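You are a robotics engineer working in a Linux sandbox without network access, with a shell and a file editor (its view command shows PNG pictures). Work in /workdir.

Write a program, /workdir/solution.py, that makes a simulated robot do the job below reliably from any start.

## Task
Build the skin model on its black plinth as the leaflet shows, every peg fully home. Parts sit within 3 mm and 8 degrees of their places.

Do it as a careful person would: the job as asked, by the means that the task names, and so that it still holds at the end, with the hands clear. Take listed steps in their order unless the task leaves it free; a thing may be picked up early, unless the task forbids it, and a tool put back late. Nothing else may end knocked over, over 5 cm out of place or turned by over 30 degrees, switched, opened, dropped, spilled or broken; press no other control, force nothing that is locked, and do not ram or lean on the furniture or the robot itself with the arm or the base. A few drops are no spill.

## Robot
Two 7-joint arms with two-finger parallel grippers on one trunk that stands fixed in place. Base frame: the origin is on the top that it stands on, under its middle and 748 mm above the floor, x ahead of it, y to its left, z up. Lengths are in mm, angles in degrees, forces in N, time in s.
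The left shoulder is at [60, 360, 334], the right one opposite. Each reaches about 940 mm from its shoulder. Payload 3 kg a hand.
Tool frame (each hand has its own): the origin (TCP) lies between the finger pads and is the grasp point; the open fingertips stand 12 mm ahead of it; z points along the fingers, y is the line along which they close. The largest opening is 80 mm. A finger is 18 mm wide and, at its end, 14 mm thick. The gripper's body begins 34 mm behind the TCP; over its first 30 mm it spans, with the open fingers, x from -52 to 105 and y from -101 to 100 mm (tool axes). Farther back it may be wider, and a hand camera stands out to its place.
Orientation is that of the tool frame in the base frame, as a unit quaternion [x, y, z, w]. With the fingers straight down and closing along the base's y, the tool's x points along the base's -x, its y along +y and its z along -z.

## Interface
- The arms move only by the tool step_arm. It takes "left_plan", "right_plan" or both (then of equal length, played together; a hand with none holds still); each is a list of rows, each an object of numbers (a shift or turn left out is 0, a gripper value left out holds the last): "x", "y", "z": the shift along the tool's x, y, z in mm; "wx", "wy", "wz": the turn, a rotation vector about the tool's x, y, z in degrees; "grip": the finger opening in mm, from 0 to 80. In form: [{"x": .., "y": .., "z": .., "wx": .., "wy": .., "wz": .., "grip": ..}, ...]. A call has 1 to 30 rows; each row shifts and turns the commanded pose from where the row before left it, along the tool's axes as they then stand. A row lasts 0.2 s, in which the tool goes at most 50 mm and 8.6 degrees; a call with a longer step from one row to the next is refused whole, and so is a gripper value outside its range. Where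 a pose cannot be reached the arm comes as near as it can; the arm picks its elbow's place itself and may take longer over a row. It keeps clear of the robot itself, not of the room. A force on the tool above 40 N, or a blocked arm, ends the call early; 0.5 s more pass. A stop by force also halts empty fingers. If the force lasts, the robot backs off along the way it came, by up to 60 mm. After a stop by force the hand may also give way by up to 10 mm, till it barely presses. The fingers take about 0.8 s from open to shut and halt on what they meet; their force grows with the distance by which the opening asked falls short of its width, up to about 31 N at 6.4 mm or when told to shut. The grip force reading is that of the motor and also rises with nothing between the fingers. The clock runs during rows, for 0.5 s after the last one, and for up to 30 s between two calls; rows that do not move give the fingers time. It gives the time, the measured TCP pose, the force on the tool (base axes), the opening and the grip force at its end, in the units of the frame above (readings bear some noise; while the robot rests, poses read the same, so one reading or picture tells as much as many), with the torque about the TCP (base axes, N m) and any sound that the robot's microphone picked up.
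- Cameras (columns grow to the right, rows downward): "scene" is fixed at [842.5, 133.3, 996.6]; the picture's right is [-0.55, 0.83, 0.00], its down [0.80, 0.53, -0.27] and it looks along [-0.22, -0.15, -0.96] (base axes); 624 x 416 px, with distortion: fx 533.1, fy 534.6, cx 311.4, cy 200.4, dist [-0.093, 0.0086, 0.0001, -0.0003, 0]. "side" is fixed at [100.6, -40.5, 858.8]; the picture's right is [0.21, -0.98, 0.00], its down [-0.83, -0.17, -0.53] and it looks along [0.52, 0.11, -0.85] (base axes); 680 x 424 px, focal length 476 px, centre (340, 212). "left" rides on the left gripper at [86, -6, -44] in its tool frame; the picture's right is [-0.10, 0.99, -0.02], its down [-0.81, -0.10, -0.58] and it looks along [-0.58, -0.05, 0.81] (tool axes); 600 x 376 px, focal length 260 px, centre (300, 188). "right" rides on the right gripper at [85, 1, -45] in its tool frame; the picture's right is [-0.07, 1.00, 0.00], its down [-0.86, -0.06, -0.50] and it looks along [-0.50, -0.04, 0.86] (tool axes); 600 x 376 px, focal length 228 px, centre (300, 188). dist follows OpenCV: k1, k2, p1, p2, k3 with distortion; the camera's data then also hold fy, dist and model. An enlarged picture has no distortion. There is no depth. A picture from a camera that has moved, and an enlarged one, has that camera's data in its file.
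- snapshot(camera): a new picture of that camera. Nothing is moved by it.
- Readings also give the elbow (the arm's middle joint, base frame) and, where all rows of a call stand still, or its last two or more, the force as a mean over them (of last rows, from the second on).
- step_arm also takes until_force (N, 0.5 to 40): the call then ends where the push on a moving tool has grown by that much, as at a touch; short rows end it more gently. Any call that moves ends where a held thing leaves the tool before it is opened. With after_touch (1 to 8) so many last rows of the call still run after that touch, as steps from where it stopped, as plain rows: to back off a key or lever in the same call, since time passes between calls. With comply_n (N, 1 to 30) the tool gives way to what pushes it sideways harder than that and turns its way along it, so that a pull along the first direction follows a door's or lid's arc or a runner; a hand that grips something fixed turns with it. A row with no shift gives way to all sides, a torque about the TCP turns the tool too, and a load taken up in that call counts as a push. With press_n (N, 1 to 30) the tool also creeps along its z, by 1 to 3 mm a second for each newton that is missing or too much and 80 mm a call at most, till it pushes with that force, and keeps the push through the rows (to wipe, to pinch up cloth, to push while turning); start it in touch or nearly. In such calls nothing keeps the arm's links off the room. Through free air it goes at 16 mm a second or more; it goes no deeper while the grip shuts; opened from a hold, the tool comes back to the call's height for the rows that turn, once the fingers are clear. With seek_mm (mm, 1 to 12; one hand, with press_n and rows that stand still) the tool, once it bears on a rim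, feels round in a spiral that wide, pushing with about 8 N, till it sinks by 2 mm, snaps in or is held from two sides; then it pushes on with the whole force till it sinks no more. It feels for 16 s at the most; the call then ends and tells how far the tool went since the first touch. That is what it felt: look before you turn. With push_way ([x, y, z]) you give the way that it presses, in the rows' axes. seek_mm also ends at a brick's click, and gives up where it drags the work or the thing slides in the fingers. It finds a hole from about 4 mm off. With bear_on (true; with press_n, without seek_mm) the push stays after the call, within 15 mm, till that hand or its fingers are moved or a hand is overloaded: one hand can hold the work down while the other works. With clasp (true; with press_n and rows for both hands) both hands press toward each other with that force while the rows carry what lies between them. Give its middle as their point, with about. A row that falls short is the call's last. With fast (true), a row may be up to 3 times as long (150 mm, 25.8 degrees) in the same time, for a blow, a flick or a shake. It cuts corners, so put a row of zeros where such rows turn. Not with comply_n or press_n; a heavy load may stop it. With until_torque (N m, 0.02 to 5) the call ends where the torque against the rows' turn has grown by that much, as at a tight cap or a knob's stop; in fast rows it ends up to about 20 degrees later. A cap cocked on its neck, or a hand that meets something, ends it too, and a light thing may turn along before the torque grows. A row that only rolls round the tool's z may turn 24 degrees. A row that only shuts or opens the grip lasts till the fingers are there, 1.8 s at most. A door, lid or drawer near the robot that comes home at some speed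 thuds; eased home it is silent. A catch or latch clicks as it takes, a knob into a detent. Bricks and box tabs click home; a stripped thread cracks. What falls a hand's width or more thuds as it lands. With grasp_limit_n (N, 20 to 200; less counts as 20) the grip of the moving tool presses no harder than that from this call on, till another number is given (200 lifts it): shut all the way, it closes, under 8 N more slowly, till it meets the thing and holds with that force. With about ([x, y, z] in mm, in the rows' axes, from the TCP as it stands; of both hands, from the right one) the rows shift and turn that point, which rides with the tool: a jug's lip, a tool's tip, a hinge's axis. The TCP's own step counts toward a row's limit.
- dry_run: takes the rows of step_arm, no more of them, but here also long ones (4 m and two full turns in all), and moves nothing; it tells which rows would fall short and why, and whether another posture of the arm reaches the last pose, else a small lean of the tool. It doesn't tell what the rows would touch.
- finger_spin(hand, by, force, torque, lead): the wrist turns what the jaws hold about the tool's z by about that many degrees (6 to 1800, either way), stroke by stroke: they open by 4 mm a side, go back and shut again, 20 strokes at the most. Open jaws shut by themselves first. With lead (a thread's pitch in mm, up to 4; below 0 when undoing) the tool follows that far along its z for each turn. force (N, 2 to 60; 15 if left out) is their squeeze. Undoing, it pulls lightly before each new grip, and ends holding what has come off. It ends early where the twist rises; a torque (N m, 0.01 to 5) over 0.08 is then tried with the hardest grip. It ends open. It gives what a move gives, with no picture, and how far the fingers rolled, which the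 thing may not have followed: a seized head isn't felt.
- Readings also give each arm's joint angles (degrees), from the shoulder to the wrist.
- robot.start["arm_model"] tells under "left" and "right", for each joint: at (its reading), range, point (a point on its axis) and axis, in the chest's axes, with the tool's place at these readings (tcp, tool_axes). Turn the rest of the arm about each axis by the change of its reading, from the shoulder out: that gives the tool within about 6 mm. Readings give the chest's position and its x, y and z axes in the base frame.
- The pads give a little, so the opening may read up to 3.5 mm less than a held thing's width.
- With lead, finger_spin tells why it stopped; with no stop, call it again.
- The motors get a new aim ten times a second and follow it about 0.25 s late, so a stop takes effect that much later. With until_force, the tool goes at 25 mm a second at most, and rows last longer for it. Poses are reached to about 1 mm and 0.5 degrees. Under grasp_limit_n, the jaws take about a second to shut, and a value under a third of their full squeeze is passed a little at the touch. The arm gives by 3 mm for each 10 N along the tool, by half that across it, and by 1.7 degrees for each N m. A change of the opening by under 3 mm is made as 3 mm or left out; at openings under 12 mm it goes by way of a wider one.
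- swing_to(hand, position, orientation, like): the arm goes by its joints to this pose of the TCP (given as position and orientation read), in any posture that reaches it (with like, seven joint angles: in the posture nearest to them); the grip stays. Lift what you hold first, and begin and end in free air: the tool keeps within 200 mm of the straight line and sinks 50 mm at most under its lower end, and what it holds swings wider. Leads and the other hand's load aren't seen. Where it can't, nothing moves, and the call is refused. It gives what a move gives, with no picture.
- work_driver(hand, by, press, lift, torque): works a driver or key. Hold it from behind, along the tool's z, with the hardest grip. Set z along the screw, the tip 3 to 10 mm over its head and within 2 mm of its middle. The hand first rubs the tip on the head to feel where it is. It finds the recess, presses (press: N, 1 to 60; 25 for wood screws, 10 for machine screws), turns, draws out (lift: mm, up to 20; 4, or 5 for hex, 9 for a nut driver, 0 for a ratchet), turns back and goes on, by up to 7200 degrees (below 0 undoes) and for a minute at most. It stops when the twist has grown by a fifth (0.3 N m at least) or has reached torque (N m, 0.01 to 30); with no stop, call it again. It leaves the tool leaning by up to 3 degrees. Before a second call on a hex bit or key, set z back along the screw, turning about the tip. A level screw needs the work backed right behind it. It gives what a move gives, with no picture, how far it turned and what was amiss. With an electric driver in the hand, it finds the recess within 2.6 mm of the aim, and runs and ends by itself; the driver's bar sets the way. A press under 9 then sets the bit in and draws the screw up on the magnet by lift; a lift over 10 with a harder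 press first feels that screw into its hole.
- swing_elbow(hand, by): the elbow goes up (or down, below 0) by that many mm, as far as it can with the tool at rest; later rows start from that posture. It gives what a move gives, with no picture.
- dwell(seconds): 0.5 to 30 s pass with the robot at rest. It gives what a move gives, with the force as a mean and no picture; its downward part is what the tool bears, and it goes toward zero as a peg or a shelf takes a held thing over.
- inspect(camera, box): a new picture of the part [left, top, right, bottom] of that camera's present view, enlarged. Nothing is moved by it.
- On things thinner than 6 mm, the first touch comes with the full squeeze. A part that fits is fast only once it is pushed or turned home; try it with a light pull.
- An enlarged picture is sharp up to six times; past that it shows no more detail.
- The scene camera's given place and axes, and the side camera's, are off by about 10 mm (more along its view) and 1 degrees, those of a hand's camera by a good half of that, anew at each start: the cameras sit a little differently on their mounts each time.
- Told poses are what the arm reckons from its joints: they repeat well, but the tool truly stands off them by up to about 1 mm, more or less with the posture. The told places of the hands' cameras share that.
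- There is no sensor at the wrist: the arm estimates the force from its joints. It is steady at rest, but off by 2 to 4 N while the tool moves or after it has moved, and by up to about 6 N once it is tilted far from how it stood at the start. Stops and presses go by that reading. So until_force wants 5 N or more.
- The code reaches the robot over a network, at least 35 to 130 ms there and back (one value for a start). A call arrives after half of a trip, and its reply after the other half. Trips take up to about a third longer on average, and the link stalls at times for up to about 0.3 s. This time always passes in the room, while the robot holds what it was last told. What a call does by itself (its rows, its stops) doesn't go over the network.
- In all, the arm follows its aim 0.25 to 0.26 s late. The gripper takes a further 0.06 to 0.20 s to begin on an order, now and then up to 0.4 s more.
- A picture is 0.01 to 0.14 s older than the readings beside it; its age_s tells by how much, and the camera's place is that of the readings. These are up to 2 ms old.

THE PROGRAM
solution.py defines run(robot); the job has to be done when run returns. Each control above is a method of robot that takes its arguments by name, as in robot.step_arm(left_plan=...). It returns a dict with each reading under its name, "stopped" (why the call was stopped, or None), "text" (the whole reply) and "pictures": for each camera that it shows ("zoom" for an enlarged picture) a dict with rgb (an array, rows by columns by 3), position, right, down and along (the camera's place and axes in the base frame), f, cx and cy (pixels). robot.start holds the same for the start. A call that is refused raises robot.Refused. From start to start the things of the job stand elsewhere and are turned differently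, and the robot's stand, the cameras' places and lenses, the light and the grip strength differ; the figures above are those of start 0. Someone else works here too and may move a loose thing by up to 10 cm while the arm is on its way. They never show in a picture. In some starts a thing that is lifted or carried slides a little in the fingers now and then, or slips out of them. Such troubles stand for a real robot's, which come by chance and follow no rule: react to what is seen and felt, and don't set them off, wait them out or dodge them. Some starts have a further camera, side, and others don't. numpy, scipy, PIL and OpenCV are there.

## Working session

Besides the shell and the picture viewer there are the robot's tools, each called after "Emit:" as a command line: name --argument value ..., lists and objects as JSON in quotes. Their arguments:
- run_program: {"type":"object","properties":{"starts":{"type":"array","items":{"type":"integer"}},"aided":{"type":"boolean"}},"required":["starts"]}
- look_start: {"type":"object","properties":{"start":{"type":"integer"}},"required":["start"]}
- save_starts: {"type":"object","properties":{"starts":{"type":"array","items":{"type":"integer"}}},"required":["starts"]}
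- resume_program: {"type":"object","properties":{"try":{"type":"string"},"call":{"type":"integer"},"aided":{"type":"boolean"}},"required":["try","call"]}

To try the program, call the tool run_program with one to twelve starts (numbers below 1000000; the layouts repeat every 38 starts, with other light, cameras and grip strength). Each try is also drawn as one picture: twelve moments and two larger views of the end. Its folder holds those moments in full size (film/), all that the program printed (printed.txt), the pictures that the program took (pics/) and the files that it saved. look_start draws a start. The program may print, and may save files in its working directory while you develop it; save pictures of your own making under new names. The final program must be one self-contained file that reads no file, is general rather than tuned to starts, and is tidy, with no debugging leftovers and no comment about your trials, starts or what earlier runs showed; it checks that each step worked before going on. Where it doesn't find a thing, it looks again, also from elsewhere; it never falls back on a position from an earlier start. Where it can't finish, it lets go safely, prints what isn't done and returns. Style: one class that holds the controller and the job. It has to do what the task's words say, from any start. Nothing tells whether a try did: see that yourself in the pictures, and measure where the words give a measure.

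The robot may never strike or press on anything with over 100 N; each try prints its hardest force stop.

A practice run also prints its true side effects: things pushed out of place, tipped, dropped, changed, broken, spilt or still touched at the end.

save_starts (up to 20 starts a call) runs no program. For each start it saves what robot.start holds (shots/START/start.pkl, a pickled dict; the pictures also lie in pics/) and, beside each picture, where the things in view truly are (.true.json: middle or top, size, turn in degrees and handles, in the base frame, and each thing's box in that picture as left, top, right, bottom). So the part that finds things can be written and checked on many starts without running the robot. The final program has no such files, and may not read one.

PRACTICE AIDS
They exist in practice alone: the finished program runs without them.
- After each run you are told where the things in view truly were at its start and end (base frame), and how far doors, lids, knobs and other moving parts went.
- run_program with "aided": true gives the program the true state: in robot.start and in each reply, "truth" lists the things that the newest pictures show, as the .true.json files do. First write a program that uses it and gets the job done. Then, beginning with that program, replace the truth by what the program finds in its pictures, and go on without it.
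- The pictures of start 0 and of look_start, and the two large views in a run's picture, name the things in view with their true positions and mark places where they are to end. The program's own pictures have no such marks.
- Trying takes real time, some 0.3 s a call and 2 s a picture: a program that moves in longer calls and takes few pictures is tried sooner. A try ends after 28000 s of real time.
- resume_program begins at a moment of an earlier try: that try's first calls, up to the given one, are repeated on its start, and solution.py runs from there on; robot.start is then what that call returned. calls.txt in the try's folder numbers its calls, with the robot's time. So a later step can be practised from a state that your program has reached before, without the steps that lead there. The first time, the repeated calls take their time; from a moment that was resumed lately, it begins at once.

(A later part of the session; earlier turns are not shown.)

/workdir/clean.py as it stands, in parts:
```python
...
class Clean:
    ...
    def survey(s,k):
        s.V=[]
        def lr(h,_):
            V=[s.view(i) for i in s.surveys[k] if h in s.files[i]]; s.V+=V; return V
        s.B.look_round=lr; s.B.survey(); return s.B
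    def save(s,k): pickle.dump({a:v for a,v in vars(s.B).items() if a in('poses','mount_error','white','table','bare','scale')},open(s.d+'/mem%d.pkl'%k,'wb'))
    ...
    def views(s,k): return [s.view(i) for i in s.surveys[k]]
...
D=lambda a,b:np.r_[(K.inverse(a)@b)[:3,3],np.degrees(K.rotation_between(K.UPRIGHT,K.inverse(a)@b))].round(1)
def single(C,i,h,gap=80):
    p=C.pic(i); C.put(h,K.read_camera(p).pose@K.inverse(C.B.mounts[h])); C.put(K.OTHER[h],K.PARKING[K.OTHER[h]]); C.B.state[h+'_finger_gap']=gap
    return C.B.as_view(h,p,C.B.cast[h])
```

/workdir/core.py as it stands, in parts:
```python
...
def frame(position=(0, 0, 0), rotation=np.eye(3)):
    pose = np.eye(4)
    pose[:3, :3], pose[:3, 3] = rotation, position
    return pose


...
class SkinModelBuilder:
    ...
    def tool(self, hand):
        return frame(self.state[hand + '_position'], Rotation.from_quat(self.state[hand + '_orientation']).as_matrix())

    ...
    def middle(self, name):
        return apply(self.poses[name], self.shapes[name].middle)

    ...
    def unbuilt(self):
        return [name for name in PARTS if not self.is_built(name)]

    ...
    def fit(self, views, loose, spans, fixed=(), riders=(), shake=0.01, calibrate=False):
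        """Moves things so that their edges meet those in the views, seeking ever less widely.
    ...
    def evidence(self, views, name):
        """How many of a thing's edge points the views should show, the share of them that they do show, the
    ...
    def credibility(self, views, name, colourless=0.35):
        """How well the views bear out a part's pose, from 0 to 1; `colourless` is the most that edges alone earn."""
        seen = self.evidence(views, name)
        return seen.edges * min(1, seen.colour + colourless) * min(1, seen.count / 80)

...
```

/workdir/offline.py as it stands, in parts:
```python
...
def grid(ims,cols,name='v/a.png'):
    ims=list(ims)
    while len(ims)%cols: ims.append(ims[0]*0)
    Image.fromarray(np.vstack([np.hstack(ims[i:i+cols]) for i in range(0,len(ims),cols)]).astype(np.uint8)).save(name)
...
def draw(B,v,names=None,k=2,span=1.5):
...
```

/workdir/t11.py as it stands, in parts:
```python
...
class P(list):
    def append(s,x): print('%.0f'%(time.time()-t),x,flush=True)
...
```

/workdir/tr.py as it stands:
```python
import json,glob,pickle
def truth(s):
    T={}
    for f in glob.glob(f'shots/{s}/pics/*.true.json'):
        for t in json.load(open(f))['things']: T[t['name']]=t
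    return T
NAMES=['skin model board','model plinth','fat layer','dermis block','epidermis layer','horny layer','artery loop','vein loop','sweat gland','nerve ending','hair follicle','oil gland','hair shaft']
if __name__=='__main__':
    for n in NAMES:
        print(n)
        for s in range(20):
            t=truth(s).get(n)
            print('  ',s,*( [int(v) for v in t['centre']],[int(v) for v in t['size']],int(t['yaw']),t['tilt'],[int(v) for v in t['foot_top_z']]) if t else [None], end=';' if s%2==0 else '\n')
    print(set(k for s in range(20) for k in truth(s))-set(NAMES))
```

View /workdir/runs/034_start70000/film.png

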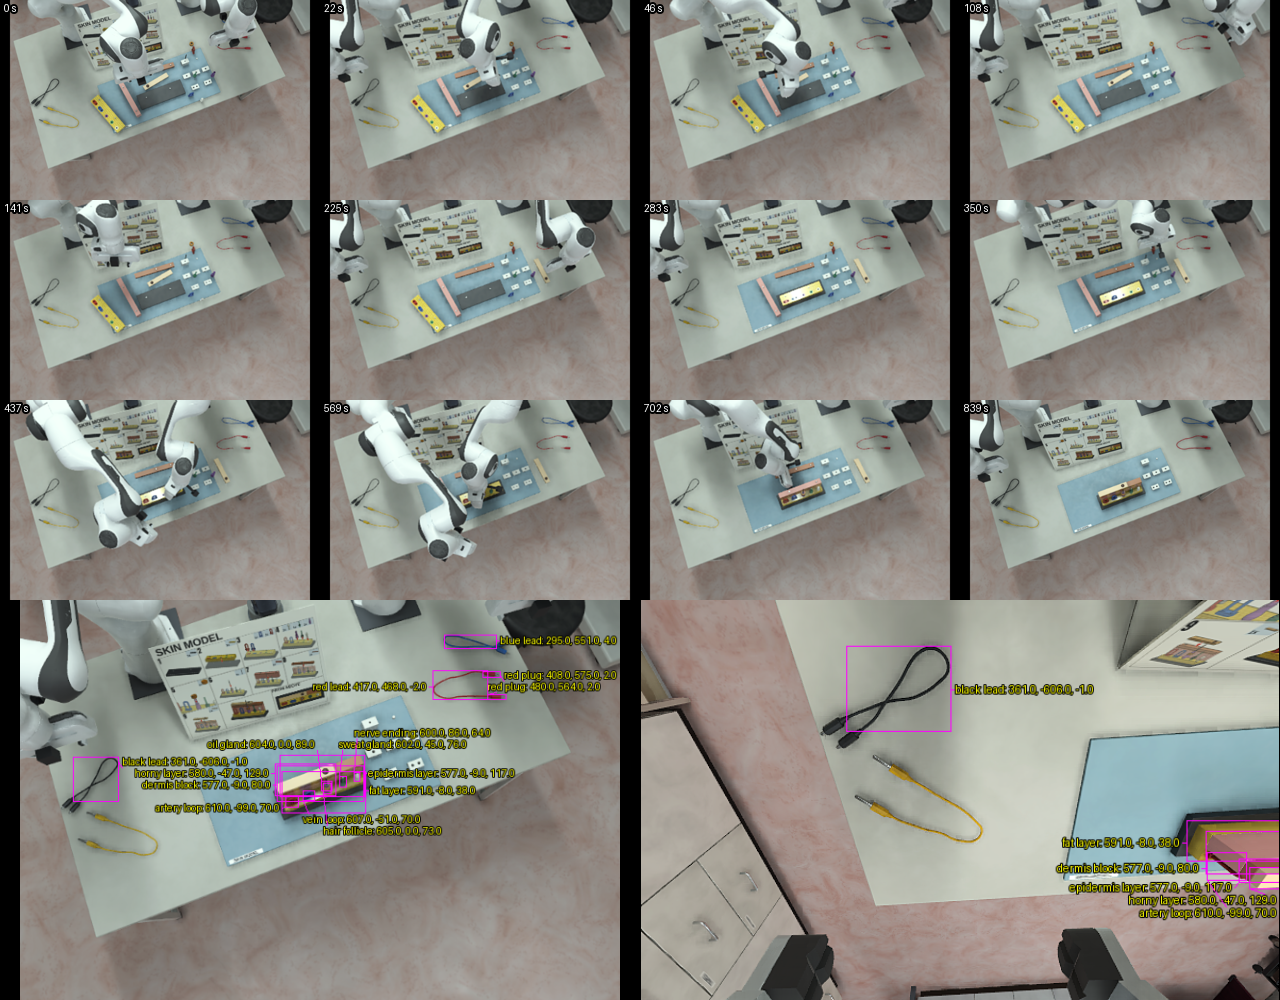

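```bash
cd /workdir; cat > chk.py <<'E'
import numpy as np, sys
# order: fat dermis epi horny artery vein sweat nerve follicle oil hair ; then yaws of first six
NOM=np.array([(0,0,0),(0,15,44),(0,15,82),(-40,15,94.5),(-95,-14,33.5),(-45,-14,33.5),(55,-14,40),(98,-14,27.5),(8,-14,37),(8,-14,53),(8,-14,93.5)])
def chk(tag,p,yaws):
    p=np.array(p,float).reshape(-1,3); best=None
    for y in np.arange(yaws[0]-1,yaws[0]+1.01,.05):
        c,s=np.cos(np.radians(y)),np.sin(np.radians(y)); R=np.array([[c,-s,0],[s,c,0],[0,0,1]])
        q=(p-p[0])@R; sc=(q[:,0]@NOM[:,0])/(NOM[:,0]@NOM[:,0]); e=q-sc*NOM
        if best is None or (e**2).sum()<best[0]: best=((e**2).sum(),sc,e)
    d=[abs((a-yaws[0]+180)%360-180) for a in yaws[:4]]+[abs((a-yaws[0]+90)%180-90) for a in yaws[4:]]
    print(tag,'scale %.3f'%best[1],'max side %.1f'%np.hypot(*best[2][:,:2].T).max(),'z %.1f..%.1f'%(best[2][:,2].min(),best[2][:,2].max()),'turn',max(d))
E
cat > a.py <<'E'
from chk import chk
chk(40000,[486,46,41,472,46,82,473,46,118,475,8,130,504,-42,72,502,4,72,496,99,79,495,138,67,499,55,76,499,55,91,499,54,129],[93,93,93,93,93,94])
chk(50000,[562,-19,39,547,-18,82,548,-18,119,546,-57,131,571,-112,72,573,-63,72,578,35,78,579,76,66,576,-12,75,576,-12,91,576,-11,130],[88,87,87,87,87,-93])
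chk(60000,[580,-24,35,565,-24,78,565,-25,116,566,-64,128,596,-117,68,594,-68,68,592,30,74,590,72,62,593,-16,71,594,-16,87,594,-16,127],[92,91,91,91,-88,-88])
chk(70000,[591,-8,38,577,-9,80,577,-9,117,580,-47,129,610,-99,70,607,-51,70,602,45,76,600,86,64,605,0,73,604,0,89,604,0,128],[93,93,93,93,93,-87])
chk(90000,[579,44,36,564,43,80,564,43,117,565,4,130,595,-50,69,594,0,69,592,99,76,590,143,63,592,52,73,592,52,89,593,52,129],[92,92,92,92,-89,91])
E
python3 a.py
```

```text
40000 scale 0.938 max side 1.3 z -0.4..0.5 turn 1
50000 scale 0.976 max side 1.0 z -0.3..0.3 turn 1
60000 scale 0.980 max side 1.1 z -0.3..0.6 turn 1
70000 scale 0.959 max side 1.3 z -0.5..0.3 turn 0
90000 scale 0.998 max side 1.0 z -0.8..0.1 turn 1
```

Emit:
run_program --starts '[100000,200000,400000,500000,600000]'

```text
start 100000: the program ran to its end; ended at 2982 s after 1619 calls; force stops 0; side effects: none; picture: runs/035_start100000/film.png
truly, at the start (base frame, mm): fat layer middle [601.0, -267.0, 20.0], turned 142.0 degrees; dermis block middle [527.0, -152.0, 37.0], turned -19.0 degrees; epidermis layer middle [404.0, 45.0, 15.0], turned 93.0 degrees; horny layer middle [332.0, 119.0, 4.0], turned -83.0 degrees; artery loop middle [622.0, 170.0, 38.0], turned 29.0 degrees; vein loop middle [603.0, 401.0, 30.0], turned 147.0 degrees; sweat gland middle [650.0, 234.0, 37.0], turned 166.0 degrees; nerve ending middle [525.0, 240.0, 32.0], turned -73.0 degrees; hair follicle middle [329.0, 330.0, 34.0], turned 108.0 degrees; oil gland middle [525.0, 358.0, 11.0], turned -63.0 degrees; hair shaft middle [405.0, 238.0, 51.0], turned 95.0 degrees; model plinth middle [545.0, 57.0, 16.0], turned 95.0 degrees; skin model board middle [507.0, 54.0, 17.0], turned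 95.0 degrees; red lead middle [360.0, 561.0, -1.0]; skin model leaflet middle [206.0, -48.0, 129.0], turned 95.0 degrees
truly, at the end (base frame, mm): fat layer middle [545.0, 57.0, 38.0], turned 95.0 degrees; dermis block middle [531.0, 56.0, 81.0], turned 95.0 degrees; epidermis layer middle [532.0, 56.0, 117.0], turned 95.0 degrees; horny layer middle [311.0, 319.0, 4.0], turned -83.0 degrees; artery loop middle [566.0, -33.0, 71.0], turned 95.0 degrees; vein loop middle [562.0, 15.0, 71.0], turned 94.0 degrees; sweat gland middle [554.0, 111.0, 77.0], turned 163.0 degrees; nerve ending middle [551.0, 151.0, 65.0], turned -92.0 degrees; hair follicle middle [558.0, 66.0, 74.0], turned 118.0 degrees; oil gland middle [559.0, 66.0, 89.0], turned -123.0 degrees; hair shaft middle [558.0, 66.0, 128.0], turned 65.0 degrees; black plug middle [363.0, -560.0, 3.0], turned -55.0 degrees; red lead middle [360.0, 561.0, -1.0]; yellow lead middle [420.0, -497.0, -1.0]; black plug middle [328.0, -566.0, 3.0], turned -15.0 degrees; yellow plug middle [444.0, -619.0, 3.0], turned -144.0 degrees
Looking again, as the epidermis layer is no longer where it was.
Looking again, as there is no room to fit the horny layer.
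Looking again, as there is no room to fit the horny layer.
Looking again, as the horny layer is no longer where it was.
Looking again, as there is no room to fit the horny layer.
Looking again, as the horny layer is no longer where it was.
Looking again, as the horny layer is no longer where it was.
Looking again, as there is no room to fit the horny layer.
Looking again, as the horny layer is no longer where it was.
Looking again, as the horny layer is no longer where it was.
Looking again, as there is no room to fit the horny layer.
Looking again, as the horny layer is no longer where it was.
Looking again, as the horny layer is no longer where it was.
Looking again, as there is no room to fit the horny layer.
Looking again, as the horny layer is no longer where it was.
Looking again, as the horny layer is no longer where it was.
Looking again, as there is no room to fit the horny layer.
Looking again, as the horny layer is no longer where it was.
Looking again, as the horny layer is no longer where it was.
Looking again, as there is no room to fit the horny layer.
Looking again, as the horny layer is no longer where it was.
Looking again, as the horny layer is no longer where it was.
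Looking again, as there is no room to fit the horny layer.
Looking again, as the horny layer is no longer where it was.
Looking again, as the horny layer is no longer where it was.
Not fitted: horny layer

start 200000: the program ran to its end; ended at 787 s after 571 calls; force stops 0; side effects: none; picture: runs/035_start200000/film.png
truly, at the start (base frame, mm): fat layer middle [504.0, -242.0, 19.0], turned -134.0 degrees; dermis block middle [505.0, -97.0, 35.0], turned 12.0 degrees; epidermis layer middle [345.0, 47.0, 11.0], turned -94.0 degrees; horny layer middle [449.0, 58.0, 10.0], turned -86.0 degrees; artery loop middle [607.0, 239.0, 36.0], turned -58.0 degrees; vein loop middle [557.0, 453.0, 8.0], turned -78.0 degrees; sweat gland middle [530.0, 319.0, 42.0], turned 67.0 degrees; nerve ending middle [535.0, 237.0, 30.0], turned -3.0 degrees; hair follicle middle [514.0, 377.0, 39.0], turned -71.0 degrees; oil gland middle [491.0, 477.0, 1.0], turned 16.0 degrees; hair shaft middle [397.0, 256.0, 48.0], turned 109.0 degrees; model plinth middle [540.0, 80.0, 15.0], turned 96.0 degrees; skin model board middle [502.0, 76.0, 16.0], turned 96.0 degrees; red lead middle [344.0, 579.0, -3.0]; skin model leaflet middle [206.0, -23.0, 127.0], turned 97.0 degrees; red plug middle [311.0, 681.0, 1.0], turned -49.0 degrees
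truly, at the end (base frame, mm): fat layer middle [540.0, 80.0, 36.0], turned 96.0 degrees; dermis block middle [526.0, 79.0, 78.0], turned 96.0 degrees; epidermis layer middle [526.0, 80.0, 114.0], turned 96.0 degrees; horny layer middle [531.0, 42.0, 126.0], turned 96.0 degrees; artery loop middle [562.0, -8.0, 68.0], turned -84.0 degrees; vein loop middle [558.0, 39.0, 68.0], turned -84.0 degrees; sweat gland middle [547.0, 134.0, 74.0], turned 33.0 degrees; nerve ending middle [543.0, 174.0, 63.0], turned -10.0 degrees; hair follicle middle [553.0, 89.0, 72.0], turned -128.0 degrees; oil gland middle [552.0, 89.0, 87.0], turned -50.0 degrees; hair shaft middle [551.0, 89.0, 125.0], turned 64.0 degrees; black plug middle [424.0, -597.0, 1.0], turned 11.0 degrees; yellow plug middle [457.0, -511.0, 1.0], turned -43.0 degrees; black lead middle [362.0, -492.0, -3.0]; red lead middle [344.0, 579.0, -3.0]; yellow plug middle [488.0, -537.0, 1.0], turned 163.0 degrees
The skin model is built.

start 400000: the program ran to its end; ended at 1000 s after 716 calls; force stops 0; side effects: none; picture: runs/035_start400000/film.png
truly, at the start (base frame, mm): fat layer middle [558.0, -441.0, 15.0], turned 35.0 degrees; dermis block middle [520.0, -295.0, 31.0], turned -12.0 degrees; epidermis layer middle [374.0, -91.0, 3.0], turned 90.0 degrees; horny layer middle [480.0, -122.0, 7.0], turned 75.0 degrees; artery loop middle [630.0, 116.0, 33.0], turned 18.0 degrees; vein loop middle [628.0, 260.0, 25.0], turned -152.0 degrees; sweat gland middle [584.0, 73.0, 39.0], turned 121.0 degrees; nerve ending middle [713.0, 106.0, 19.0], turned 6.0 degrees; hair follicle middle [427.0, 189.0, 36.0], turned 133.0 degrees; oil gland middle [559.0, 243.0, -2.0],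 turned 82.0 degrees; model plinth middle [581.0, -114.0, 11.0], turned 86.0 degrees; skin model board middle [543.0, -111.0, 12.0], turned 86.0 degrees; red lead middle [493.0, 434.0, -6.0]
truly, at the end (base frame, mm): fat layer middle [582.0, -113.0, 33.0], turned 86.0 degrees; dermis block middle [568.0, -113.0, 76.0], turned 86.0 degrees; epidermis layer middle [568.0, -112.0, 112.0], turned 86.0 degrees; horny layer middle [565.0, -150.0, 124.0], turned 86.0 degrees; artery loop middle [589.0, -205.0, 65.0], turned 85.0 degrees; vein loop middle [592.0, -157.0, 65.0], turned 86.0 degrees; sweat gland middle [599.0, -62.0, 72.0], turned 137.0 degrees; nerve ending middle [602.0, -21.0, 60.0], turned 2.0 degrees; hair follicle middle [596.0, -107.0, 69.0], turned 144.0 degrees; oil gland middle [596.0, -107.0, 84.0], turned 119.0 degrees; hair shaft middle [596.0, -108.0, 123.0], turned 48.0 degrees; blue plug middle [414.0, 546.0, -2.0], turned -165.0 degrees; blue plug middle [342.0, 531.0, -2.0], turned -171.0 degrees; yellow lead middle [409.0, -582.0, -6.0]; red plug middle [470.0, 551.0, -2.0], turned -16.0 degrees; blue lead middle [381.0, 434.0, -6.0]
Looking again, as the horny layer slipped out of the fingers.
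Looking again, as the oil gland slipped out of the fingers.
Looking again, as the horny layer is no longer where it was.
The skin model is built.

start 500000: the program ran to its end; ended at 726 s after 526 calls; force stops 0; side effects: none; picture: runs/035_start500000/film.png
truly, at the start (base frame, mm): fat layer middle [511.0, -271.0, 19.0], turned 4.0 degrees; dermis block middle [479.0, -386.0, 27.0], turned -12.0 degrees; epidermis layer middle [384.0, -77.0, 12.0], turned 109.0 degrees; horny layer middle [468.0, -22.0, 10.0], turned 119.0 degrees; artery loop middle [649.0, 187.0, 36.0], turned -173.0 degrees; vein loop middle [616.0, 351.0, 28.0], turned -12.0 degrees; sweat gland middle [628.0, 281.0, 42.0], turned 111.0 degrees; nerve ending middle [682.0, 120.0, 23.0], turned 19.0 degrees; hair follicle middle [493.0, 231.0, 39.0], turned -151.0 degrees; oil gland middle [562.0, 340.0, 2.0], turned 139.0 degrees; hair shaft middle [458.0, 148.0, 47.0], turned 28.0 degrees; model plinth middle [574.0, -15.0, 15.0], turned 90.0 degrees; skin model board middle [536.0, -15.0, 16.0], turned 90.0 degrees; red lead middle [436.0, 502.0, -2.0]; skin model leaflet middle [220.0, 8.0, 128.0], turned 79.0 degrees; red plug middle [484.0, 611.0, 2.0], turned -170.0 degrees
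truly, at the end (base frame, mm): fat layer middle [574.0, -15.0, 36.0], turned 90.0 degrees; dermis block middle [560.0, -15.0, 77.0], turned 89.0 degrees; epidermis layer middle [560.0, -15.0, 113.0], turned 90.0 degrees; horny layer middle [560.0, -53.0, 125.0], turned 90.0 degrees; artery loop middle [586.0, -104.0, 67.0], turned 89.0 degrees; vein loop middle [586.0, -57.0, 67.0], turned -91.0 degrees; sweat gland middle [587.0, 37.0, 74.0], turned 78.0 degrees; nerve ending middle [587.0, 77.0, 62.0], turned -6.0 degrees; hair follicle middle [587.0, -8.0, 71.0], turned -139.0 degrees; oil gland middle [587.0, -8.0, 86.0], turned 76.0 degrees; hair shaft middle [587.0, -8.0, 124.0], turned 2.0 degrees; blue plug middle [364.0, 576.0, 2.0], turned -166.0 degrees; black plug middle [392.0, -597.0, 2.0], turned -175.0 degrees; red plug middle [429.0, 600.0, 2.0], turned 159.0 degrees; red lead middle [436.0, 502.0, -2.0]; yellow plug middle [432.0, -628.0, 2.0], turned 153.0 degrees
The skin model is built.

start 600000: the program ran to its end; ended at 740 s after 556 calls; force stops 0; side effects: none; picture: runs/035_start600000/film.png
truly, at the start (base frame, mm): fat layer middle [598.0, -263.0, 24.0], turned -16.0 degrees; dermis block middle [545.0, -161.0, 39.0], turned 5.0 degrees; epidermis layer middle [411.0, 15.0, 19.0], turned 73.0 degrees; horny layer middle [498.0, 49.0, 15.0], turned -76.0 degrees; artery loop middle [694.0, 200.0, 33.0], turned -70.0 degrees; vein loop middle [543.0, 387.0, 5.0], turned -156.0 degrees; sweat gland middle [563.0, 188.0, 47.0], turned 54.0 degrees; nerve ending middle [620.0, 228.0, 35.0], turned -14.0 degrees; hair follicle middle [408.0, 323.0, 37.0], turned -163.0 degrees; oil gland middle [529.0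, 445.0, 7.0], turned 110.0 degrees; hair shaft middle [460.0, 170.0, 52.0], turned 125.0 degrees; model plinth middle [583.0, 17.0, 20.0], turned 94.0 degrees; skin model board middle [545.0, 15.0, 21.0], turned 94.0 degrees; red lead middle [406.0, 524.0, 3.0]; skin model leaflet middle [229.0, 5.0, 133.0], turned 97.0 degrees
truly, at the end (base frame, mm): fat layer middle [583.0, 17.0, 41.0], turned 94.0 degrees; dermis block middle [569.0, 17.0, 83.0], turned 94.0 degrees; epidermis layer middle [570.0, 17.0, 118.0], turned 94.0 degrees; horny layer middle [572.0, -20.0, 130.0], turned 94.0 degrees; artery loop middle [602.0, -70.0, 73.0], turned -86.0 degrees; vein loop middle [599.0, -24.0, 73.0], turned 94.0 degrees; sweat gland middle [593.0, 70.0, 79.0], turned 59.0 degrees; nerve ending middle [590.0, 110.0, 67.0], turned -23.0 degrees; hair follicle middle [596.0, 26.0, 76.0], turned 116.0 degrees; oil gland middle [596.0, 25.0, 91.0], turned 35.0 degrees; hair shaft middle [596.0, 26.0, 129.0], turned 129.0 degrees; red lead middle [406.0, 524.0, 3.0]; black lead middle [429.0, -541.0, 3.0]; yellow plug middle [455.0, -582.0, 6.0], turned -113.0 degrees; black plug middle [337.0, -582.0, 6.0], turned 142.0 degrees; blue lead middle [327.0, 540.0, 3.0]
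The skin model is built.
```

```bash
cd /workdir; md5sum solution.py core.py; cp solution.py /tmp/solution_v35.py; cp -r src /tmp/src_v35; cat clean.py; ls runs/035_start100000/pics | wc -l; ls runs/035_start100000/pics | tail -5; sed -n 1,3p runs/035_start100000/calls.txt
```

```text
110bbe27af37807e33a6202cd3471857  solution.py
110bbe27af37807e33a6202cd3471857  core.py
from offline import *
import json
class Clean:
    "replays the pictures of a run without debug data"
    def __init__(s,d):
        s.d='runs/'+d; s.start=pickle.load(open('shots/%s/start.pkl'%d.split('start')[1],'rb'))
        s.files={int(os.path.basename(f).split('_')[0]):f for f in glob.glob(s.d+'/pics/*.png')}
        s.calls=[l.split() for l in open(s.d+'/calls.txt')]; s.time={int(c[0]):float(c[1]) for c in s.calls}
        F=[f for i,f in sorted(s.files.items()) if i]; I=[int(c[0]) for c in s.calls if c[3] in('snapshot','inspect')]; assert len(F)==len(I),(len(F),len(I)); s.files=dict(zip(I,F))
        it=iter((1,2,3,4)); s.snapshot=lambda camera:{'pictures':{camera:s.pic(next(it))}}; s.inspect=lambda camera,box:{'pictures':{'zoom':s.pic(next(it))}}
        s.B=K.SkinModelBuilder(s); s.surveys=[]; last='right'
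        for a,b in zip(s.calls,s.calls[1:]):
            if b[3]=='snapshot' and a[3]=='swing_to':
                i=int(b[0]); h='left' if 'left' in s.files[i] else 'right'
                if h=='left' and last=='right': s.surveys.append([])
                s.surveys[-1].append(i); last=h
    def pic(s,i): return dict(json.load(open(s.files[i][:-3]+'json')),rgb=np.array(Image.open(s.files[i]).convert('RGB')))
    def put(s,h,T):
        s.B.state.update({h+'_position':T[:3,3],h+'_orientation':K.Rotation.from_matrix(T[:3,:3]).as_quat(),h+'_finger_gap':80,h+'_joint angles':K.postures(s.B.arms[h],[T])[0][0]})
    def view(s,i):
        h='left' if 'left' in s.files[i] else 'right'; p=s.pic(i); s.put(h,K.read_camera(p).pose@K.inverse(s.B.mounts[h])); s.put(K.OTHER[h],K.PARKING[K.OTHER[h]]); return s.B.as_view(h,p)
    def survey(s,k):
        s.V=[]
        def lr(h,_):
            V=[s.view(i) for i in s.surveys[k] if h in s.files[i]]; s.V+=V; return V
        s.B.look_round=lr; s.B.survey(); return s.B
    def save(s,k): pickle.dump({a:v for a,v in vars(s.B).items() if a in('poses','mount_error','white','table','bare','scale')},open(s.d+'/mem%d.pkl'%k,'wb'))
    def load(s,k): vars(s.B).update(pickle.load(open(s.d+'/mem%d.pkl'%k,'rb'))); s.B.rescale(s.B.scale); return s.B
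    def views(s,k): return [s.view(i) for i in s.surveys[k]]
    def show(s,idx,cols=3,name='v/a.png'):
        ims=[s.pic(i)['rgb'] for i in idx]
        for i,im in zip(idx,ims): cv2.putText(im,'%d %ds'%(i,s.time[i]),(5,20),0,.7,(255,255,0),2)
        grid(ims,cols,name)
if __name__=='__main__':
    C=Clean(sys.argv[1]); print([(k,v[0],round(C.time[v[0]])) for k,v in enumerate(C.surveys)][:14])
    for k in range(1 if '32' in sys.argv[1] else 5):
        B=C.survey(k); C.save(k); print(k,{n:B.middle(n)[:2].round().tolist() for n in ('horny','epidermis','hair') if n in B.poses},flush=True)
def pair(C,i,gaps=(80,80)):
    P=[C.pic(i),C.pic(i+1)]
    for h,p,g in zip(K.HANDS,P,gaps): C.put(h,K.read_camera(p).pose@K.inverse(C.B.mounts[h])); C.B.state[h+'_finger_gap']=g
    return [C.B.as_view(h,p,C.B.cast[h]) for h,p in zip(K.HANDS,P)]
D=lambda a,b:np.r_[(K.inverse(a)@b)[:3,3],np.degrees(K.rotation_between(K.UPRIGHT,K.inverse(a)@b))].round(1)
def single(C,i,h,gap=80):
    p=C.pic(i); C.put(h,K.read_camera(p).pose@K.inverse(C.B.mounts[h])); C.put(K.OTHER[h],K.PARKING[K.OTHER[h]]); C.B.state[h+'_finger_gap']=gap
    return C.B.as_view(h,p,C.B.cast[h])
1298
995_right.png
997_right.json
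997_right.png
999_right.json
999_right.png
1 0.1 s snapshot
2 0.1 s inspect
3 0.2 s snapshot
```

View /workdir/runs/035_start100000/film.png

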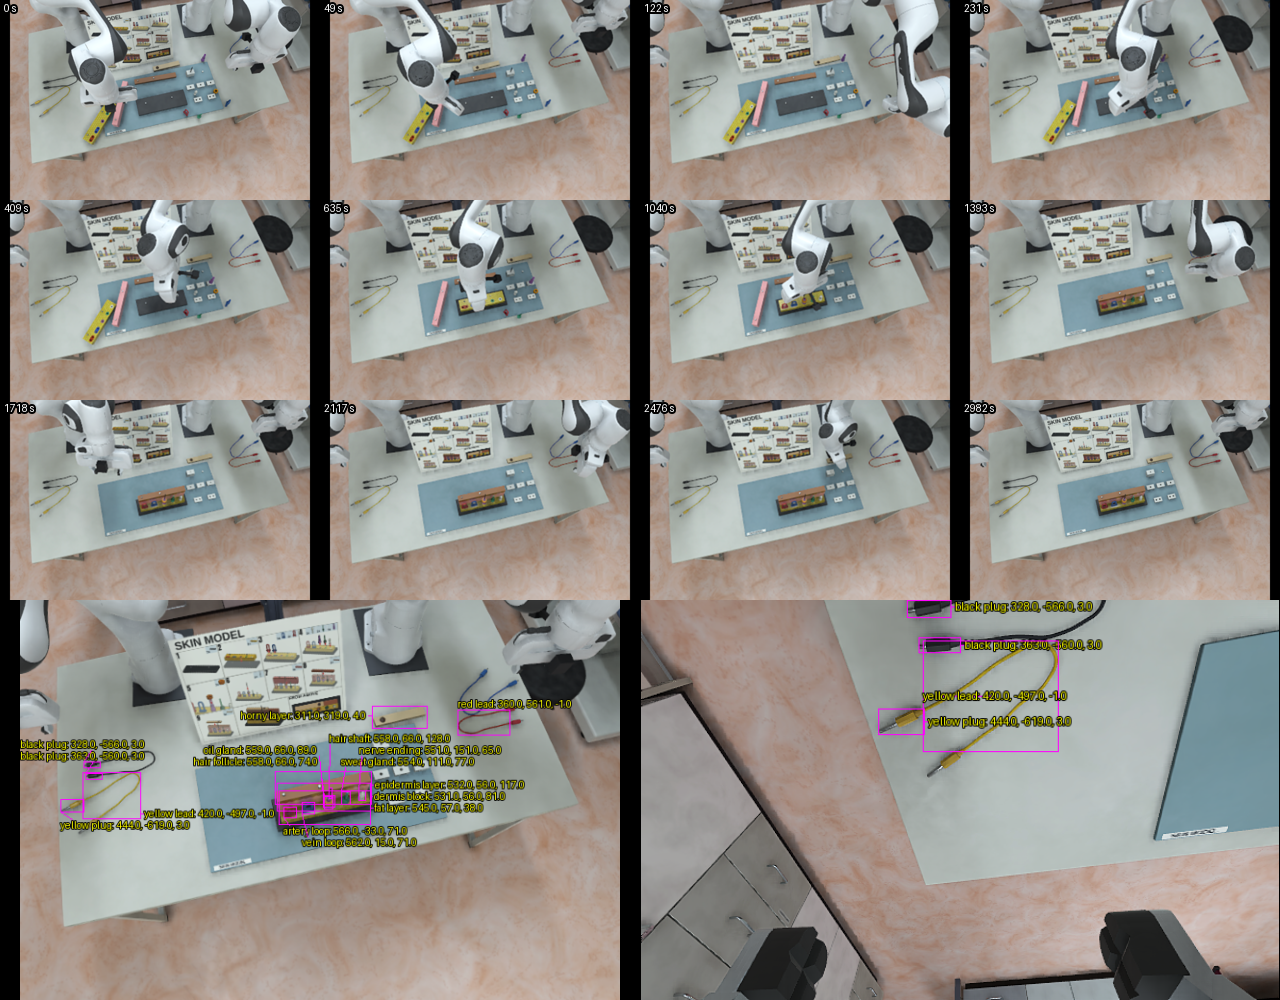

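Emit:
save_starts --starts '[100000]'

```text
shots/100000: start.pkl, pics/000_scene.true.json, pics/000_right.true.json, pics/000_left.true.json, pics/000_side.true.json
```

```bash
cd /workdir; cat offline.py | head -70; cat > a.py <<'E'
from clean import *
C=Clean('035_start100000'); print([(k,v[0],v[-1],round(C.time[v[0]])) for k,v in enumerate(C.surveys)])
print([ (int(c[0]),c[3][:4]) for c in C.calls if 1500<int(c[0]) and c[3] not in('swing_to',)])
E
python3 a.py
```

```text
import pickle,cv2,numpy as np,time
from PIL import Image
import core as K
from tr import truth
np.set_printoptions(precision=2,suppress=True,linewidth=200)
TN={'fat':'fat layer','dermis':'dermis block','epidermis':'epidermis layer','horny':'horny layer','artery':'artery loop','vein':'vein loop','sweat':'sweat gland','nerve':'nerve ending','follicle':'hair follicle','oil':'oil gland','hair':'hair shaft','plinth':'model plinth'}
def tposes(s):
    T=truth(s); sc=T['model plinth']['size'][0]/270; out={}
    for n,m in TN.items():
        t=T[m]
        if t['tilt']<8: out[n]=K.frame(t['centre'])@K.turn('z',t['yaw'])@K.frame(-sc*K.SHAPES[n].middle)
    out['board']=out['holders']=out['plinth']@K.frame((0,40*sc,0))
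    return out,sc
def grid(ims,cols,name='v/a.png'):
    ims=list(ims)
    while len(ims)%cols: ims.append(ims[0]*0)
    Image.fromarray(np.vstack([np.hstack(ims[i:i+cols]) for i in range(0,len(ims),cols)]).astype(np.uint8)).save(name)
class Fake:
    def __init__(s,n): s.start=pickle.load(open(f'shots/{n}/start.pkl','rb'))
    def snapshot(s,camera): return s.start
    def inspect(s,camera,box): return {'pictures':{'zoom':s.start['pictures'][camera]}}
def load(s):
    B=K.SkinModelBuilder(Fake(s)); V=[]
    for p in pickle.load(open(f'runs/010_start{s}/log.pkl','rb'))[1:]:
        B.state.update(p['st']); V.append(B.as_view(p['cam'],p))
    return B,V
def err(B,n,t):
    P=B.poses[n]; c=B.middle(n); yaw=np.degrees(np.arctan2(P[1,0],P[0,0])); tilt=np.degrees(np.arccos(P[2,2]))
    m=180 if n in('vein','artery') else 360
    dy=(yaw-t['yaw']+m/2)%m-m/2 if n in('vein','artery','fat','dermis','epidermis','horny','plinth') else 0
    return np.r_[c-t['centre'],dy,tilt-t['tilt']]
def draw(B,v,names=None,k=2,span=1.5):
    im=cv2.resize(v.rgb,None,fx=k,fy=k,interpolation=cv2.INTER_CUBIC)
    for n in names or B.poses:
        m=B.edges_of(v,n,span)
        if m is None: continue
        ok=m.strength*np.exp(-(m.offset/np.hypot(.6,.7*m.pixel))**4)>.5
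        for q,o in zip(K.project(v,m.points)[0],ok): cv2.circle(im,tuple(((q+.5)*k-.5).round().astype(int)),1,(0,255,0) if o else (255,0,255),-1)
    return im

def world(s):
    B=K.SkinModelBuilder(Fake(s)); T=truth(s); tp,sc=tposes(s); B.rescale(sc); B.poses=tp
    for n in K.PARTS:
        t=T[TN[n]]
        if n not in tp:
            R=K.turn('z',t['yaw'])@K.turn('x',t['tilt'] if t['tilt']>45 else 0); tp[n]=K.frame(t['centre'])@R@K.frame(-sc*K.SHAPES[n].middle)
    tp['table']=K.frame((0,0,tp['plinth'][2,3]-8*sc))
    l=[t for k,t in T.items() if 'leaflet' in k]
    c=l[0]['centre'] if l else (220,0)
    tp['leaflet']=K.frame((c[0]+100,c[1],tp['table'][2,3]))
    g=K.grid_points(np.argwhere(np.ones(K.GRID_SIZE[::-1])),0); B.table=B.bare=((abs(g[:,1])<490)&(g[:,0]<tp['board'][0,3]+175)).reshape(K.GRID_SIZE[::-1])
    if os.path.exists(f'w/{s}.pkl'): B.poses,sc,B.table,B.bare=pickle.load(open(f'w/{s}.pkl','rb')); B.rescale(sc)
    return B
def pdesc(p):
    if not p: return None
    g=K.inverse(p.pose)@p.pick.tool
    return '%s %s c%.1f x%.0f z%.0f p%.0f o%.0f/%.0f %s'%(p.name,p.pick.hand[0]+'>'*bool(p.handover)+'R'*bool(p.way.slack),getattr(p,'cost',0),g[0,3],g[2,3],np.degrees(np.arccos(np.clip(-g[2,2],-1,1))),p.pick.opening-p.way.width,p.place.opening-p.way.width,p.in_way or '')
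import glob,copy,os,sys
class Run:
    def __init__(s,d):
        s.d=d=glob.glob(f'runs/{d}')[0]; s.meta,s.marks=pickle.load(open(d+'/meta.pkl','rb')); s.start=pickle.load(open(d+'/start.pkl','rb'))
        s.files=sorted((f for f in glob.glob(d+'/pics/*.png')),key=lambda f:int(os.path.basename(f).split('_')[0]))[-len(s.meta):]
        s.B=K.SkinModelBuilder(s)
    def snapshot(s,camera): return Fake(0).start
    def inspect(s,camera,box): return Fake(0).inspect(camera,box)
    def at(s,i,mem=None):
        m=copy.deepcopy(mem or s.meta[i][2]); s.B.state.update(m.pop('state')); vars(s.B).update(m); s.B.rescale(s.B.scale)
        for k in s.marks:
            if k[1]<=i: s.B.table,s.B.bare=k[3:5]
        if mem: s.B.bare=s.B.bare|s.B.table&(K.skyline(s.B.things('table','board'),22)>s.B.table_height())
[(0, 8, 39, 6), (1, 42, 94, 85), (2, 97, 144, 195), (3, 189, 240, 368), (4, 613, 644, 1178), (5, 689, 720, 1322), (6, 723, 754, 1393), (7, 767, 798, 1459), (8, 801, 832, 1535), (9, 845, 876, 1603), (10, 889, 920, 1680), (11, 923, 954, 1755), (12, 967, 998, 1825), (13, 1011, 1042, 1896), (14, 1045, 1076, 1970), (15, 1089, 1120, 2038), (16, 1133, 1164, 2111), (17, 1167, 1198, 2190), (18, 1211, 1242, 2261), (19, 1255, 1286, 2335), (20, 1289, 1320, 2411), (21, 1333, 1364, 2484), (22, 1377, 1408, 2556), (23, 1411, 1442, 2631), (24, 1455, 1486, 2701), (25, 1499, 1530, 2776), (26, 1533, 1564, 2851), (27, 1577, 1608, 2916)]
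[(1501, 'snap'), (1503, 'snap'), (1505, 'snap'), (1507, 'snap'), (1509, 'snap'), (1511, 'snap'), (1513, 'snap'), (1516, 'snap'), (1518, 'snap'), (1520, 'snap'), (1522, 'snap'), (1524, 'snap'), (1526, 'snap'), (1528, 'snap'), (1530, 'snap'), (1533, 'snap'), (1535, 'snap'), (1537, 'snap'), (1539, 'snap'), (1541, 'snap'), (1543, 'snap'), (1545, 'snap'), (1547, 'snap'), (1550, 'snap'), (1552, 'snap'), (1554, 'snap'), (1556, 'snap'), (1558, 'snap'), (1560, 'snap'), (1562, 'snap'), (1564, 'snap'), (1567, 'insp'), (1568, 'snap'), (1569, 'step'), (1570, 'step'), (1571, 'step'), (1572, 'insp'), (1573, 'step'), (1575, 'step'), (1577, 'snap'), (1579, 'snap'), (1581, 'snap'), (1583, 'snap'), (1585, 'snap'), (1587, 'snap'), (1589, 'snap'), (1591, 'snap'), (1594, 'snap'), (1596, 'snap'), (1598, 'snap'), (1600, 'snap'), (1602, 'snap'), (1604, 'snap'), (1606, 'snap'), (1608, 'snap'), (1611, 'insp'), (1612, 'snap'), (1613, 'step'), (1614, 'step'), (1615, 'step'), (1616, 'insp'), (1617, 'step'), (1619, 'step')]
```

```bash
cd /workdir; cat > a.py <<'E'
from clean import *
C=Clean('035_start100000')
S=[[i for i in s if i-s[0]<33] for s in C.surveys]
print([len(s) for s in C.surveys[:6]], C.surveys[1], C.surveys[2])
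C.surveys[0]=S[0]
B=C.survey(0); C.save(0); print(B.scale,B.middle('horny'),B.poses['leaflet'][:3,3])
B=C.survey(27); C.save(27); print(B.middle('horny'),B.poses['horny'],B.unbuilt())
p0=B.poses['horny']; views=[]; ims=[]
for i,g in((1611,80),(1616,44)):
    v=single(C,i,'left' if 'left' in C.files[i+(1 if i==1611 else -4)] else 'right',g); views.append(v)
    print(i,B.tool('left')[:3,3],B.tool('left')[:3,2],vars(B.evidence([v],'horny'))); ims.append(draw(B,v,['horny'],1))
    B.fit(views,{'horny':((3,3,.7,1.5,1.5,3),K.frame(B.middle('horny')))},(4,3,2,1))
    print('  ',D(p0,B.poses['horny']),vars(B.evidence([v],'horny')),B.credibility([v],'horny',.65)); ims.append(draw(B,v,['horny'],1))
grid(ims,2)
E
time python3 a.py
```

```text
[16, 17, 17, 17, 16, 16] [42, 63, 65, 67, 69, 71, 73, 75, 77, 80, 82, 84, 86, 88, 90, 92, 94] [97, 113, 115, 117, 119, 121, 123, 125, 127, 130, 132, 134, 136, 138, 140, 142, 144]
0.9620895547111606 [332.9  119.91   3.37] [306.13 -33.14  -4.62]
[311.1  320.81   3.35] [[  0.11   0.99   0.01 311.03]
 [ -0.99   0.11  -0.   320.83]
 [ -0.    -0.01   1.    -4.82]
 [  0.     0.     0.     1.  ]] ['fat', 'vein', 'artery', 'nerve', 'sweat', 'follicle', 'oil', 'hair', 'dermis', 'epidermis', 'horny']
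1611 [311.17 320.74 259.07] [-0.05  0.43 -0.9 ] {'count': 114, 'edges': np.float64(0.11467192485911375), 'colour': np.float64(0.9441930634471086), 'ends': np.float64(0.19847919645714196)}
   [ 1.1  1.3  0.   0.  -0.8  0.1] {'count': 114, 'edges': np.float64(0.9622216257043137), 'colour': np.float64(0.9546649439649267), 'ends': np.float64(0.9585943364989373)} 0.9622216257043137
1616 [312.17 320.    45.85] [-0.05  0.41 -0.91] {'count': 114, 'edges': np.float64(0.12394502717569329), 'colour': np.float64(0.859426848754123), 'ends': np.float64(0.5365519800952453)}
   [ 1.3  1.3 -0.1  0.1 -1.8  0.1] {'count': 114, 'edges': np.float64(0.20045617517792613), 'colour': np.float64(0.8566688221910006), 'ends': np.float64(0.7487803702501904)} 0.20045617517792613
real	8m57.985s
user	14m1.441s
sys	0m6.644s
```

View /workdir/v/a.png

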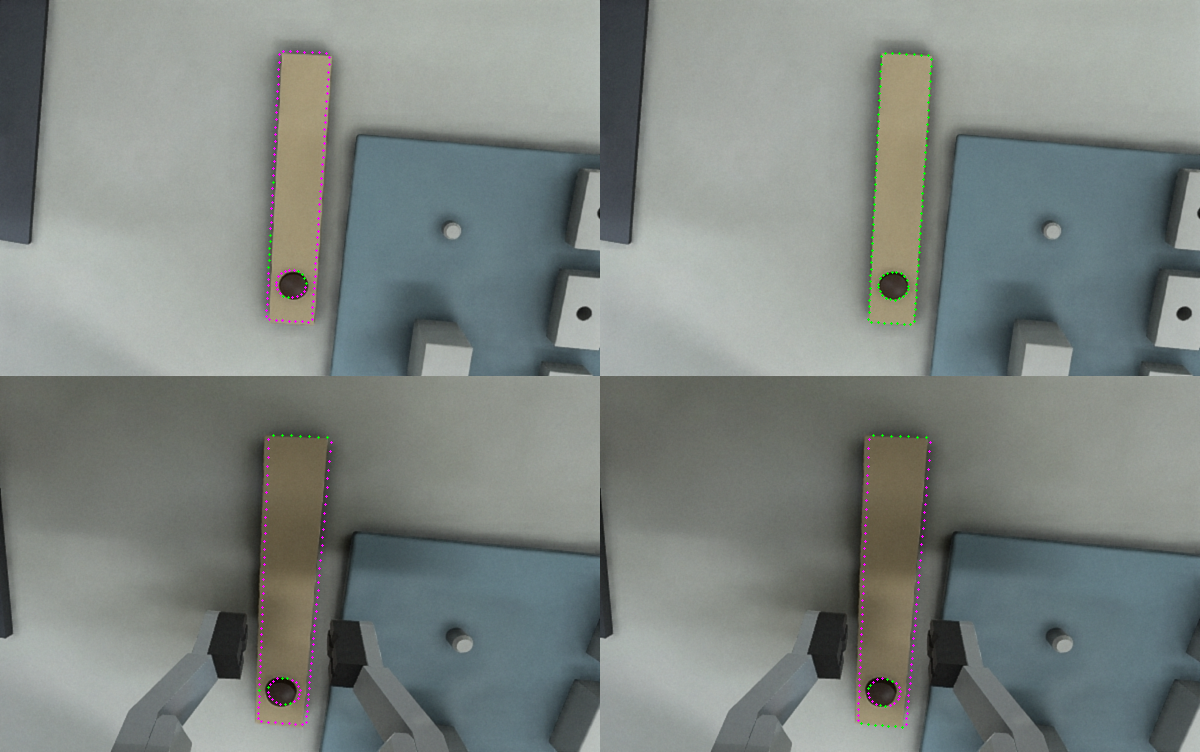

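```bash
cd /workdir; sed -n 70,110p offline.py | cut -c1-220; grep -n "close\|at_fingers\|def grasp" debug.py | cut -c1-200; ls runs/*/meta.pkl | wc -l; grep -H "SETBACK" runs/0[23]*/dbg.txt | grep -E "no longer|at the fingers" | sed -E 's/runs.//; s/.dbg.txt//' | cut -c1-110 | tail -50
```

```text
        if mem: s.B.bare=s.B.bare|s.B.table&(K.skyline(s.B.things('table','board'),22)>s.B.table_height())
        return s.B
    def view(s,i):
        s.at(i); h,p,_=s.meta[i]; return s.B.as_view(h,dict(p,rgb=np.array(Image.open(s.files[i]).convert('RGB'))),p.get('cast',1))
    def views(s,a,b):
        V=[s.view(i) for i in range(a,b)]; return s.at(a),V
def remeasure(R,i,name,seat=None):
    V=[R.view(i),R.view(i+1)]; B=R.at(i); it=iter(V); B.look=lambda *a: next(it); seat=seat or B.seat(name); p=B.poses[name]
    try: B.measure(name,seat,None)
    except K.Setback as e: print(e)
    del B.look
    d=lambda a,b:np.r_[(K.inverse(a)@b)[:3,3],np.degrees(K.rotation_between(K.UPRIGHT,K.inverse(a)@b))].round(1)
    print(i,name,d(p,B.poses[name]),d(B.poses[seat.host]@seat.pose,B.poses[name]),'%.2f'%B.credibility(V,name))
    return B,V
import re
def meas_list(R):
    out=[]; name=None
    for l in open(R.d+'/dbg.txt'):
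        m=re.search(r'PLAN (\w+)->(\w+)',l)
        if m: name,host=m.groups()
        m=re.search(r'#(\d+) +meas',l)
        if m and host!='holders': out.append((name,int(m.group(1))-2))
    return out
def first(d):
    R=Run(d); V=[R.view(i) for i in range(16)]; B=R.at(16,R.marks[0][2])
    for v in V: v.pose=v.pose@B.mount_error[v.hand]; K.develop(v,B.white[v.hand])
    return B,V
def firsts():
    return sorted({int(d.split('start')[1]):d[5:] for d in sorted(glob.glob('runs/0[1-9]*')) if d>'runs/013' and os.path.exists(d+'/meta.pkl') and open(d+'/dbg.txt').read().count('#16 surveyed') and 'RESUMED' not in open
def topview(B,c,extra=(),r=170,k=1.2):
    im=np.zeros((int(2*r*k),)*2+(3,),np.uint8); px=lambda p:np.int32(np.c_[c[1]-p[:,1]+r,c[0]-p[:,0]+r]*k)
    cv2.fillConvexPoly(im,cv2.convexHull(px(K.grid_points(np.argwhere(B.table),0))),(200,200,200))
    col={'board':(130,160,190),'holders':(250,250,250),'plinth':(40,40,40),'fat':(220,200,40),'dermis':(230,150,150),'epidermis':(190,110,70),'horny':(220,190,140),'artery':(220,20,20),'vein':(30,60,220),'nerve':(255,255
    def pieces(sh,P):
        pts=sh.skin; h=np.maximum.reduceat(pts@sh.planes[:,:3].T+sh.planes[:,3],sh.starts,axis=-1)
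        return [cv2.convexHull(px(K.apply(P,pts[m<.05]))) for m in h.T if (m<.05).any()]
    for n in col:
        if n in B.poses:
            for h in pieces(B.shapes[n],B.poses[n]): cv2.fillConvexPoly(im,h,col[n]); cv2.polylines(im,[h],True,tuple(int(v*.7) for v in col[n]))
    for sh,P in extra:
        for h in pieces(sh,P)[:1]: cv2.polylines(im,[h],True,(255,0,255))
48:    def locate_closely(s, hand, n, views):
49:        a = s.poses[n]; super().locate_closely(hand, n, views); s.log('   close', _d(a, s.poses[n]), '%.2f' % s.credibility(views[-1:], n))
52:    def grasp(s, hand, n, way, o):
92
020_start24: 687  236 #56 SETBACK the fat layer is no longer where it was
020_start26:1547  864 #186 SETBACK the horny layer is no longer where it was
020_start27:1393  703 #152 SETBACK the epidermis layer is no longer where it was
020_start38: 849  246 #44 SETBACK the horny layer is no longer where it was
020_start50: 753  269 #44 SETBACK the horny layer is no longer where it was
021_start53: 731  210 #29 SETBACK the fat layer is no longer where it was
022_start56: 712   97 #18 SETBACK the fat layer does not lie at the fingers
022_start88: 521   93 #19 SETBACK the epidermis layer is no longer where it was
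022_start88: 754  248 #43 SETBACK the horny layer is no longer where it was
022_start92:1008  453 #94 SETBACK the sweat gland is no longer where it was
023_start98: 826  830 #33 SETBACK the artery loop is no longer where it was
023_start98:3633 1251 #117 SETBACK the artery loop is no longer where it was
023_start98:8106 2022 #278 SETBACK the vein loop is no longer where it was
023_start98:11416 2495 #378 SETBACK the vein loop is no longer where it was
023_start98:14093 2957 #475 SETBACK the vein loop is no longer where it was
023_start98:14909 3109 #508 SETBACK the vein loop is no longer where it was
023_start98:15738 3270 #541 SETBACK the vein loop is no longer where it was
023_start98:18438 3734 #638 SETBACK the vein loop is no longer where it was
023_start98:19257 3891 #671 SETBACK the vein loop is no longer where it was
023_start98:20970 4200 #736 SETBACK the artery loop is no longer where it was
023_start98:22629 4515 #802 SETBACK the vein loop does not lie at the fingers
027_start34: 891  453 #101 SETBACK the oil gland is no longer where it was
028_start36: 636  178 #26 SETBACK the horny layer is no longer where it was
028_start37: 822  373 #66 SETBACK the nerve ending does not lie at the fingers
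028_start70: 603  170 #26 SETBACK the horny layer is no longer where it was
029_start39: 775  235 #31 SETBACK the horny layer is no longer where it was
029_start51: 708  156 #24 SETBACK the horny layer is no longer where it was
029_start59:1355  661 #151 SETBACK the horny layer is no longer where it was
029_start61: 568  121 #21 SETBACK the horny layer is no longer where it was
032_start23456: 946  490 #101 SETBACK the oil gland is no longer where it was
032_start8008: 447   88 #19 SETBACK the epidermis layer is no longer where it was
032_start9009: 643  160 #24 SETBACK the horny layer is no longer where it was
032_start9009: 765  253 #43 SETBACK the horny layer is no longer where it was
```

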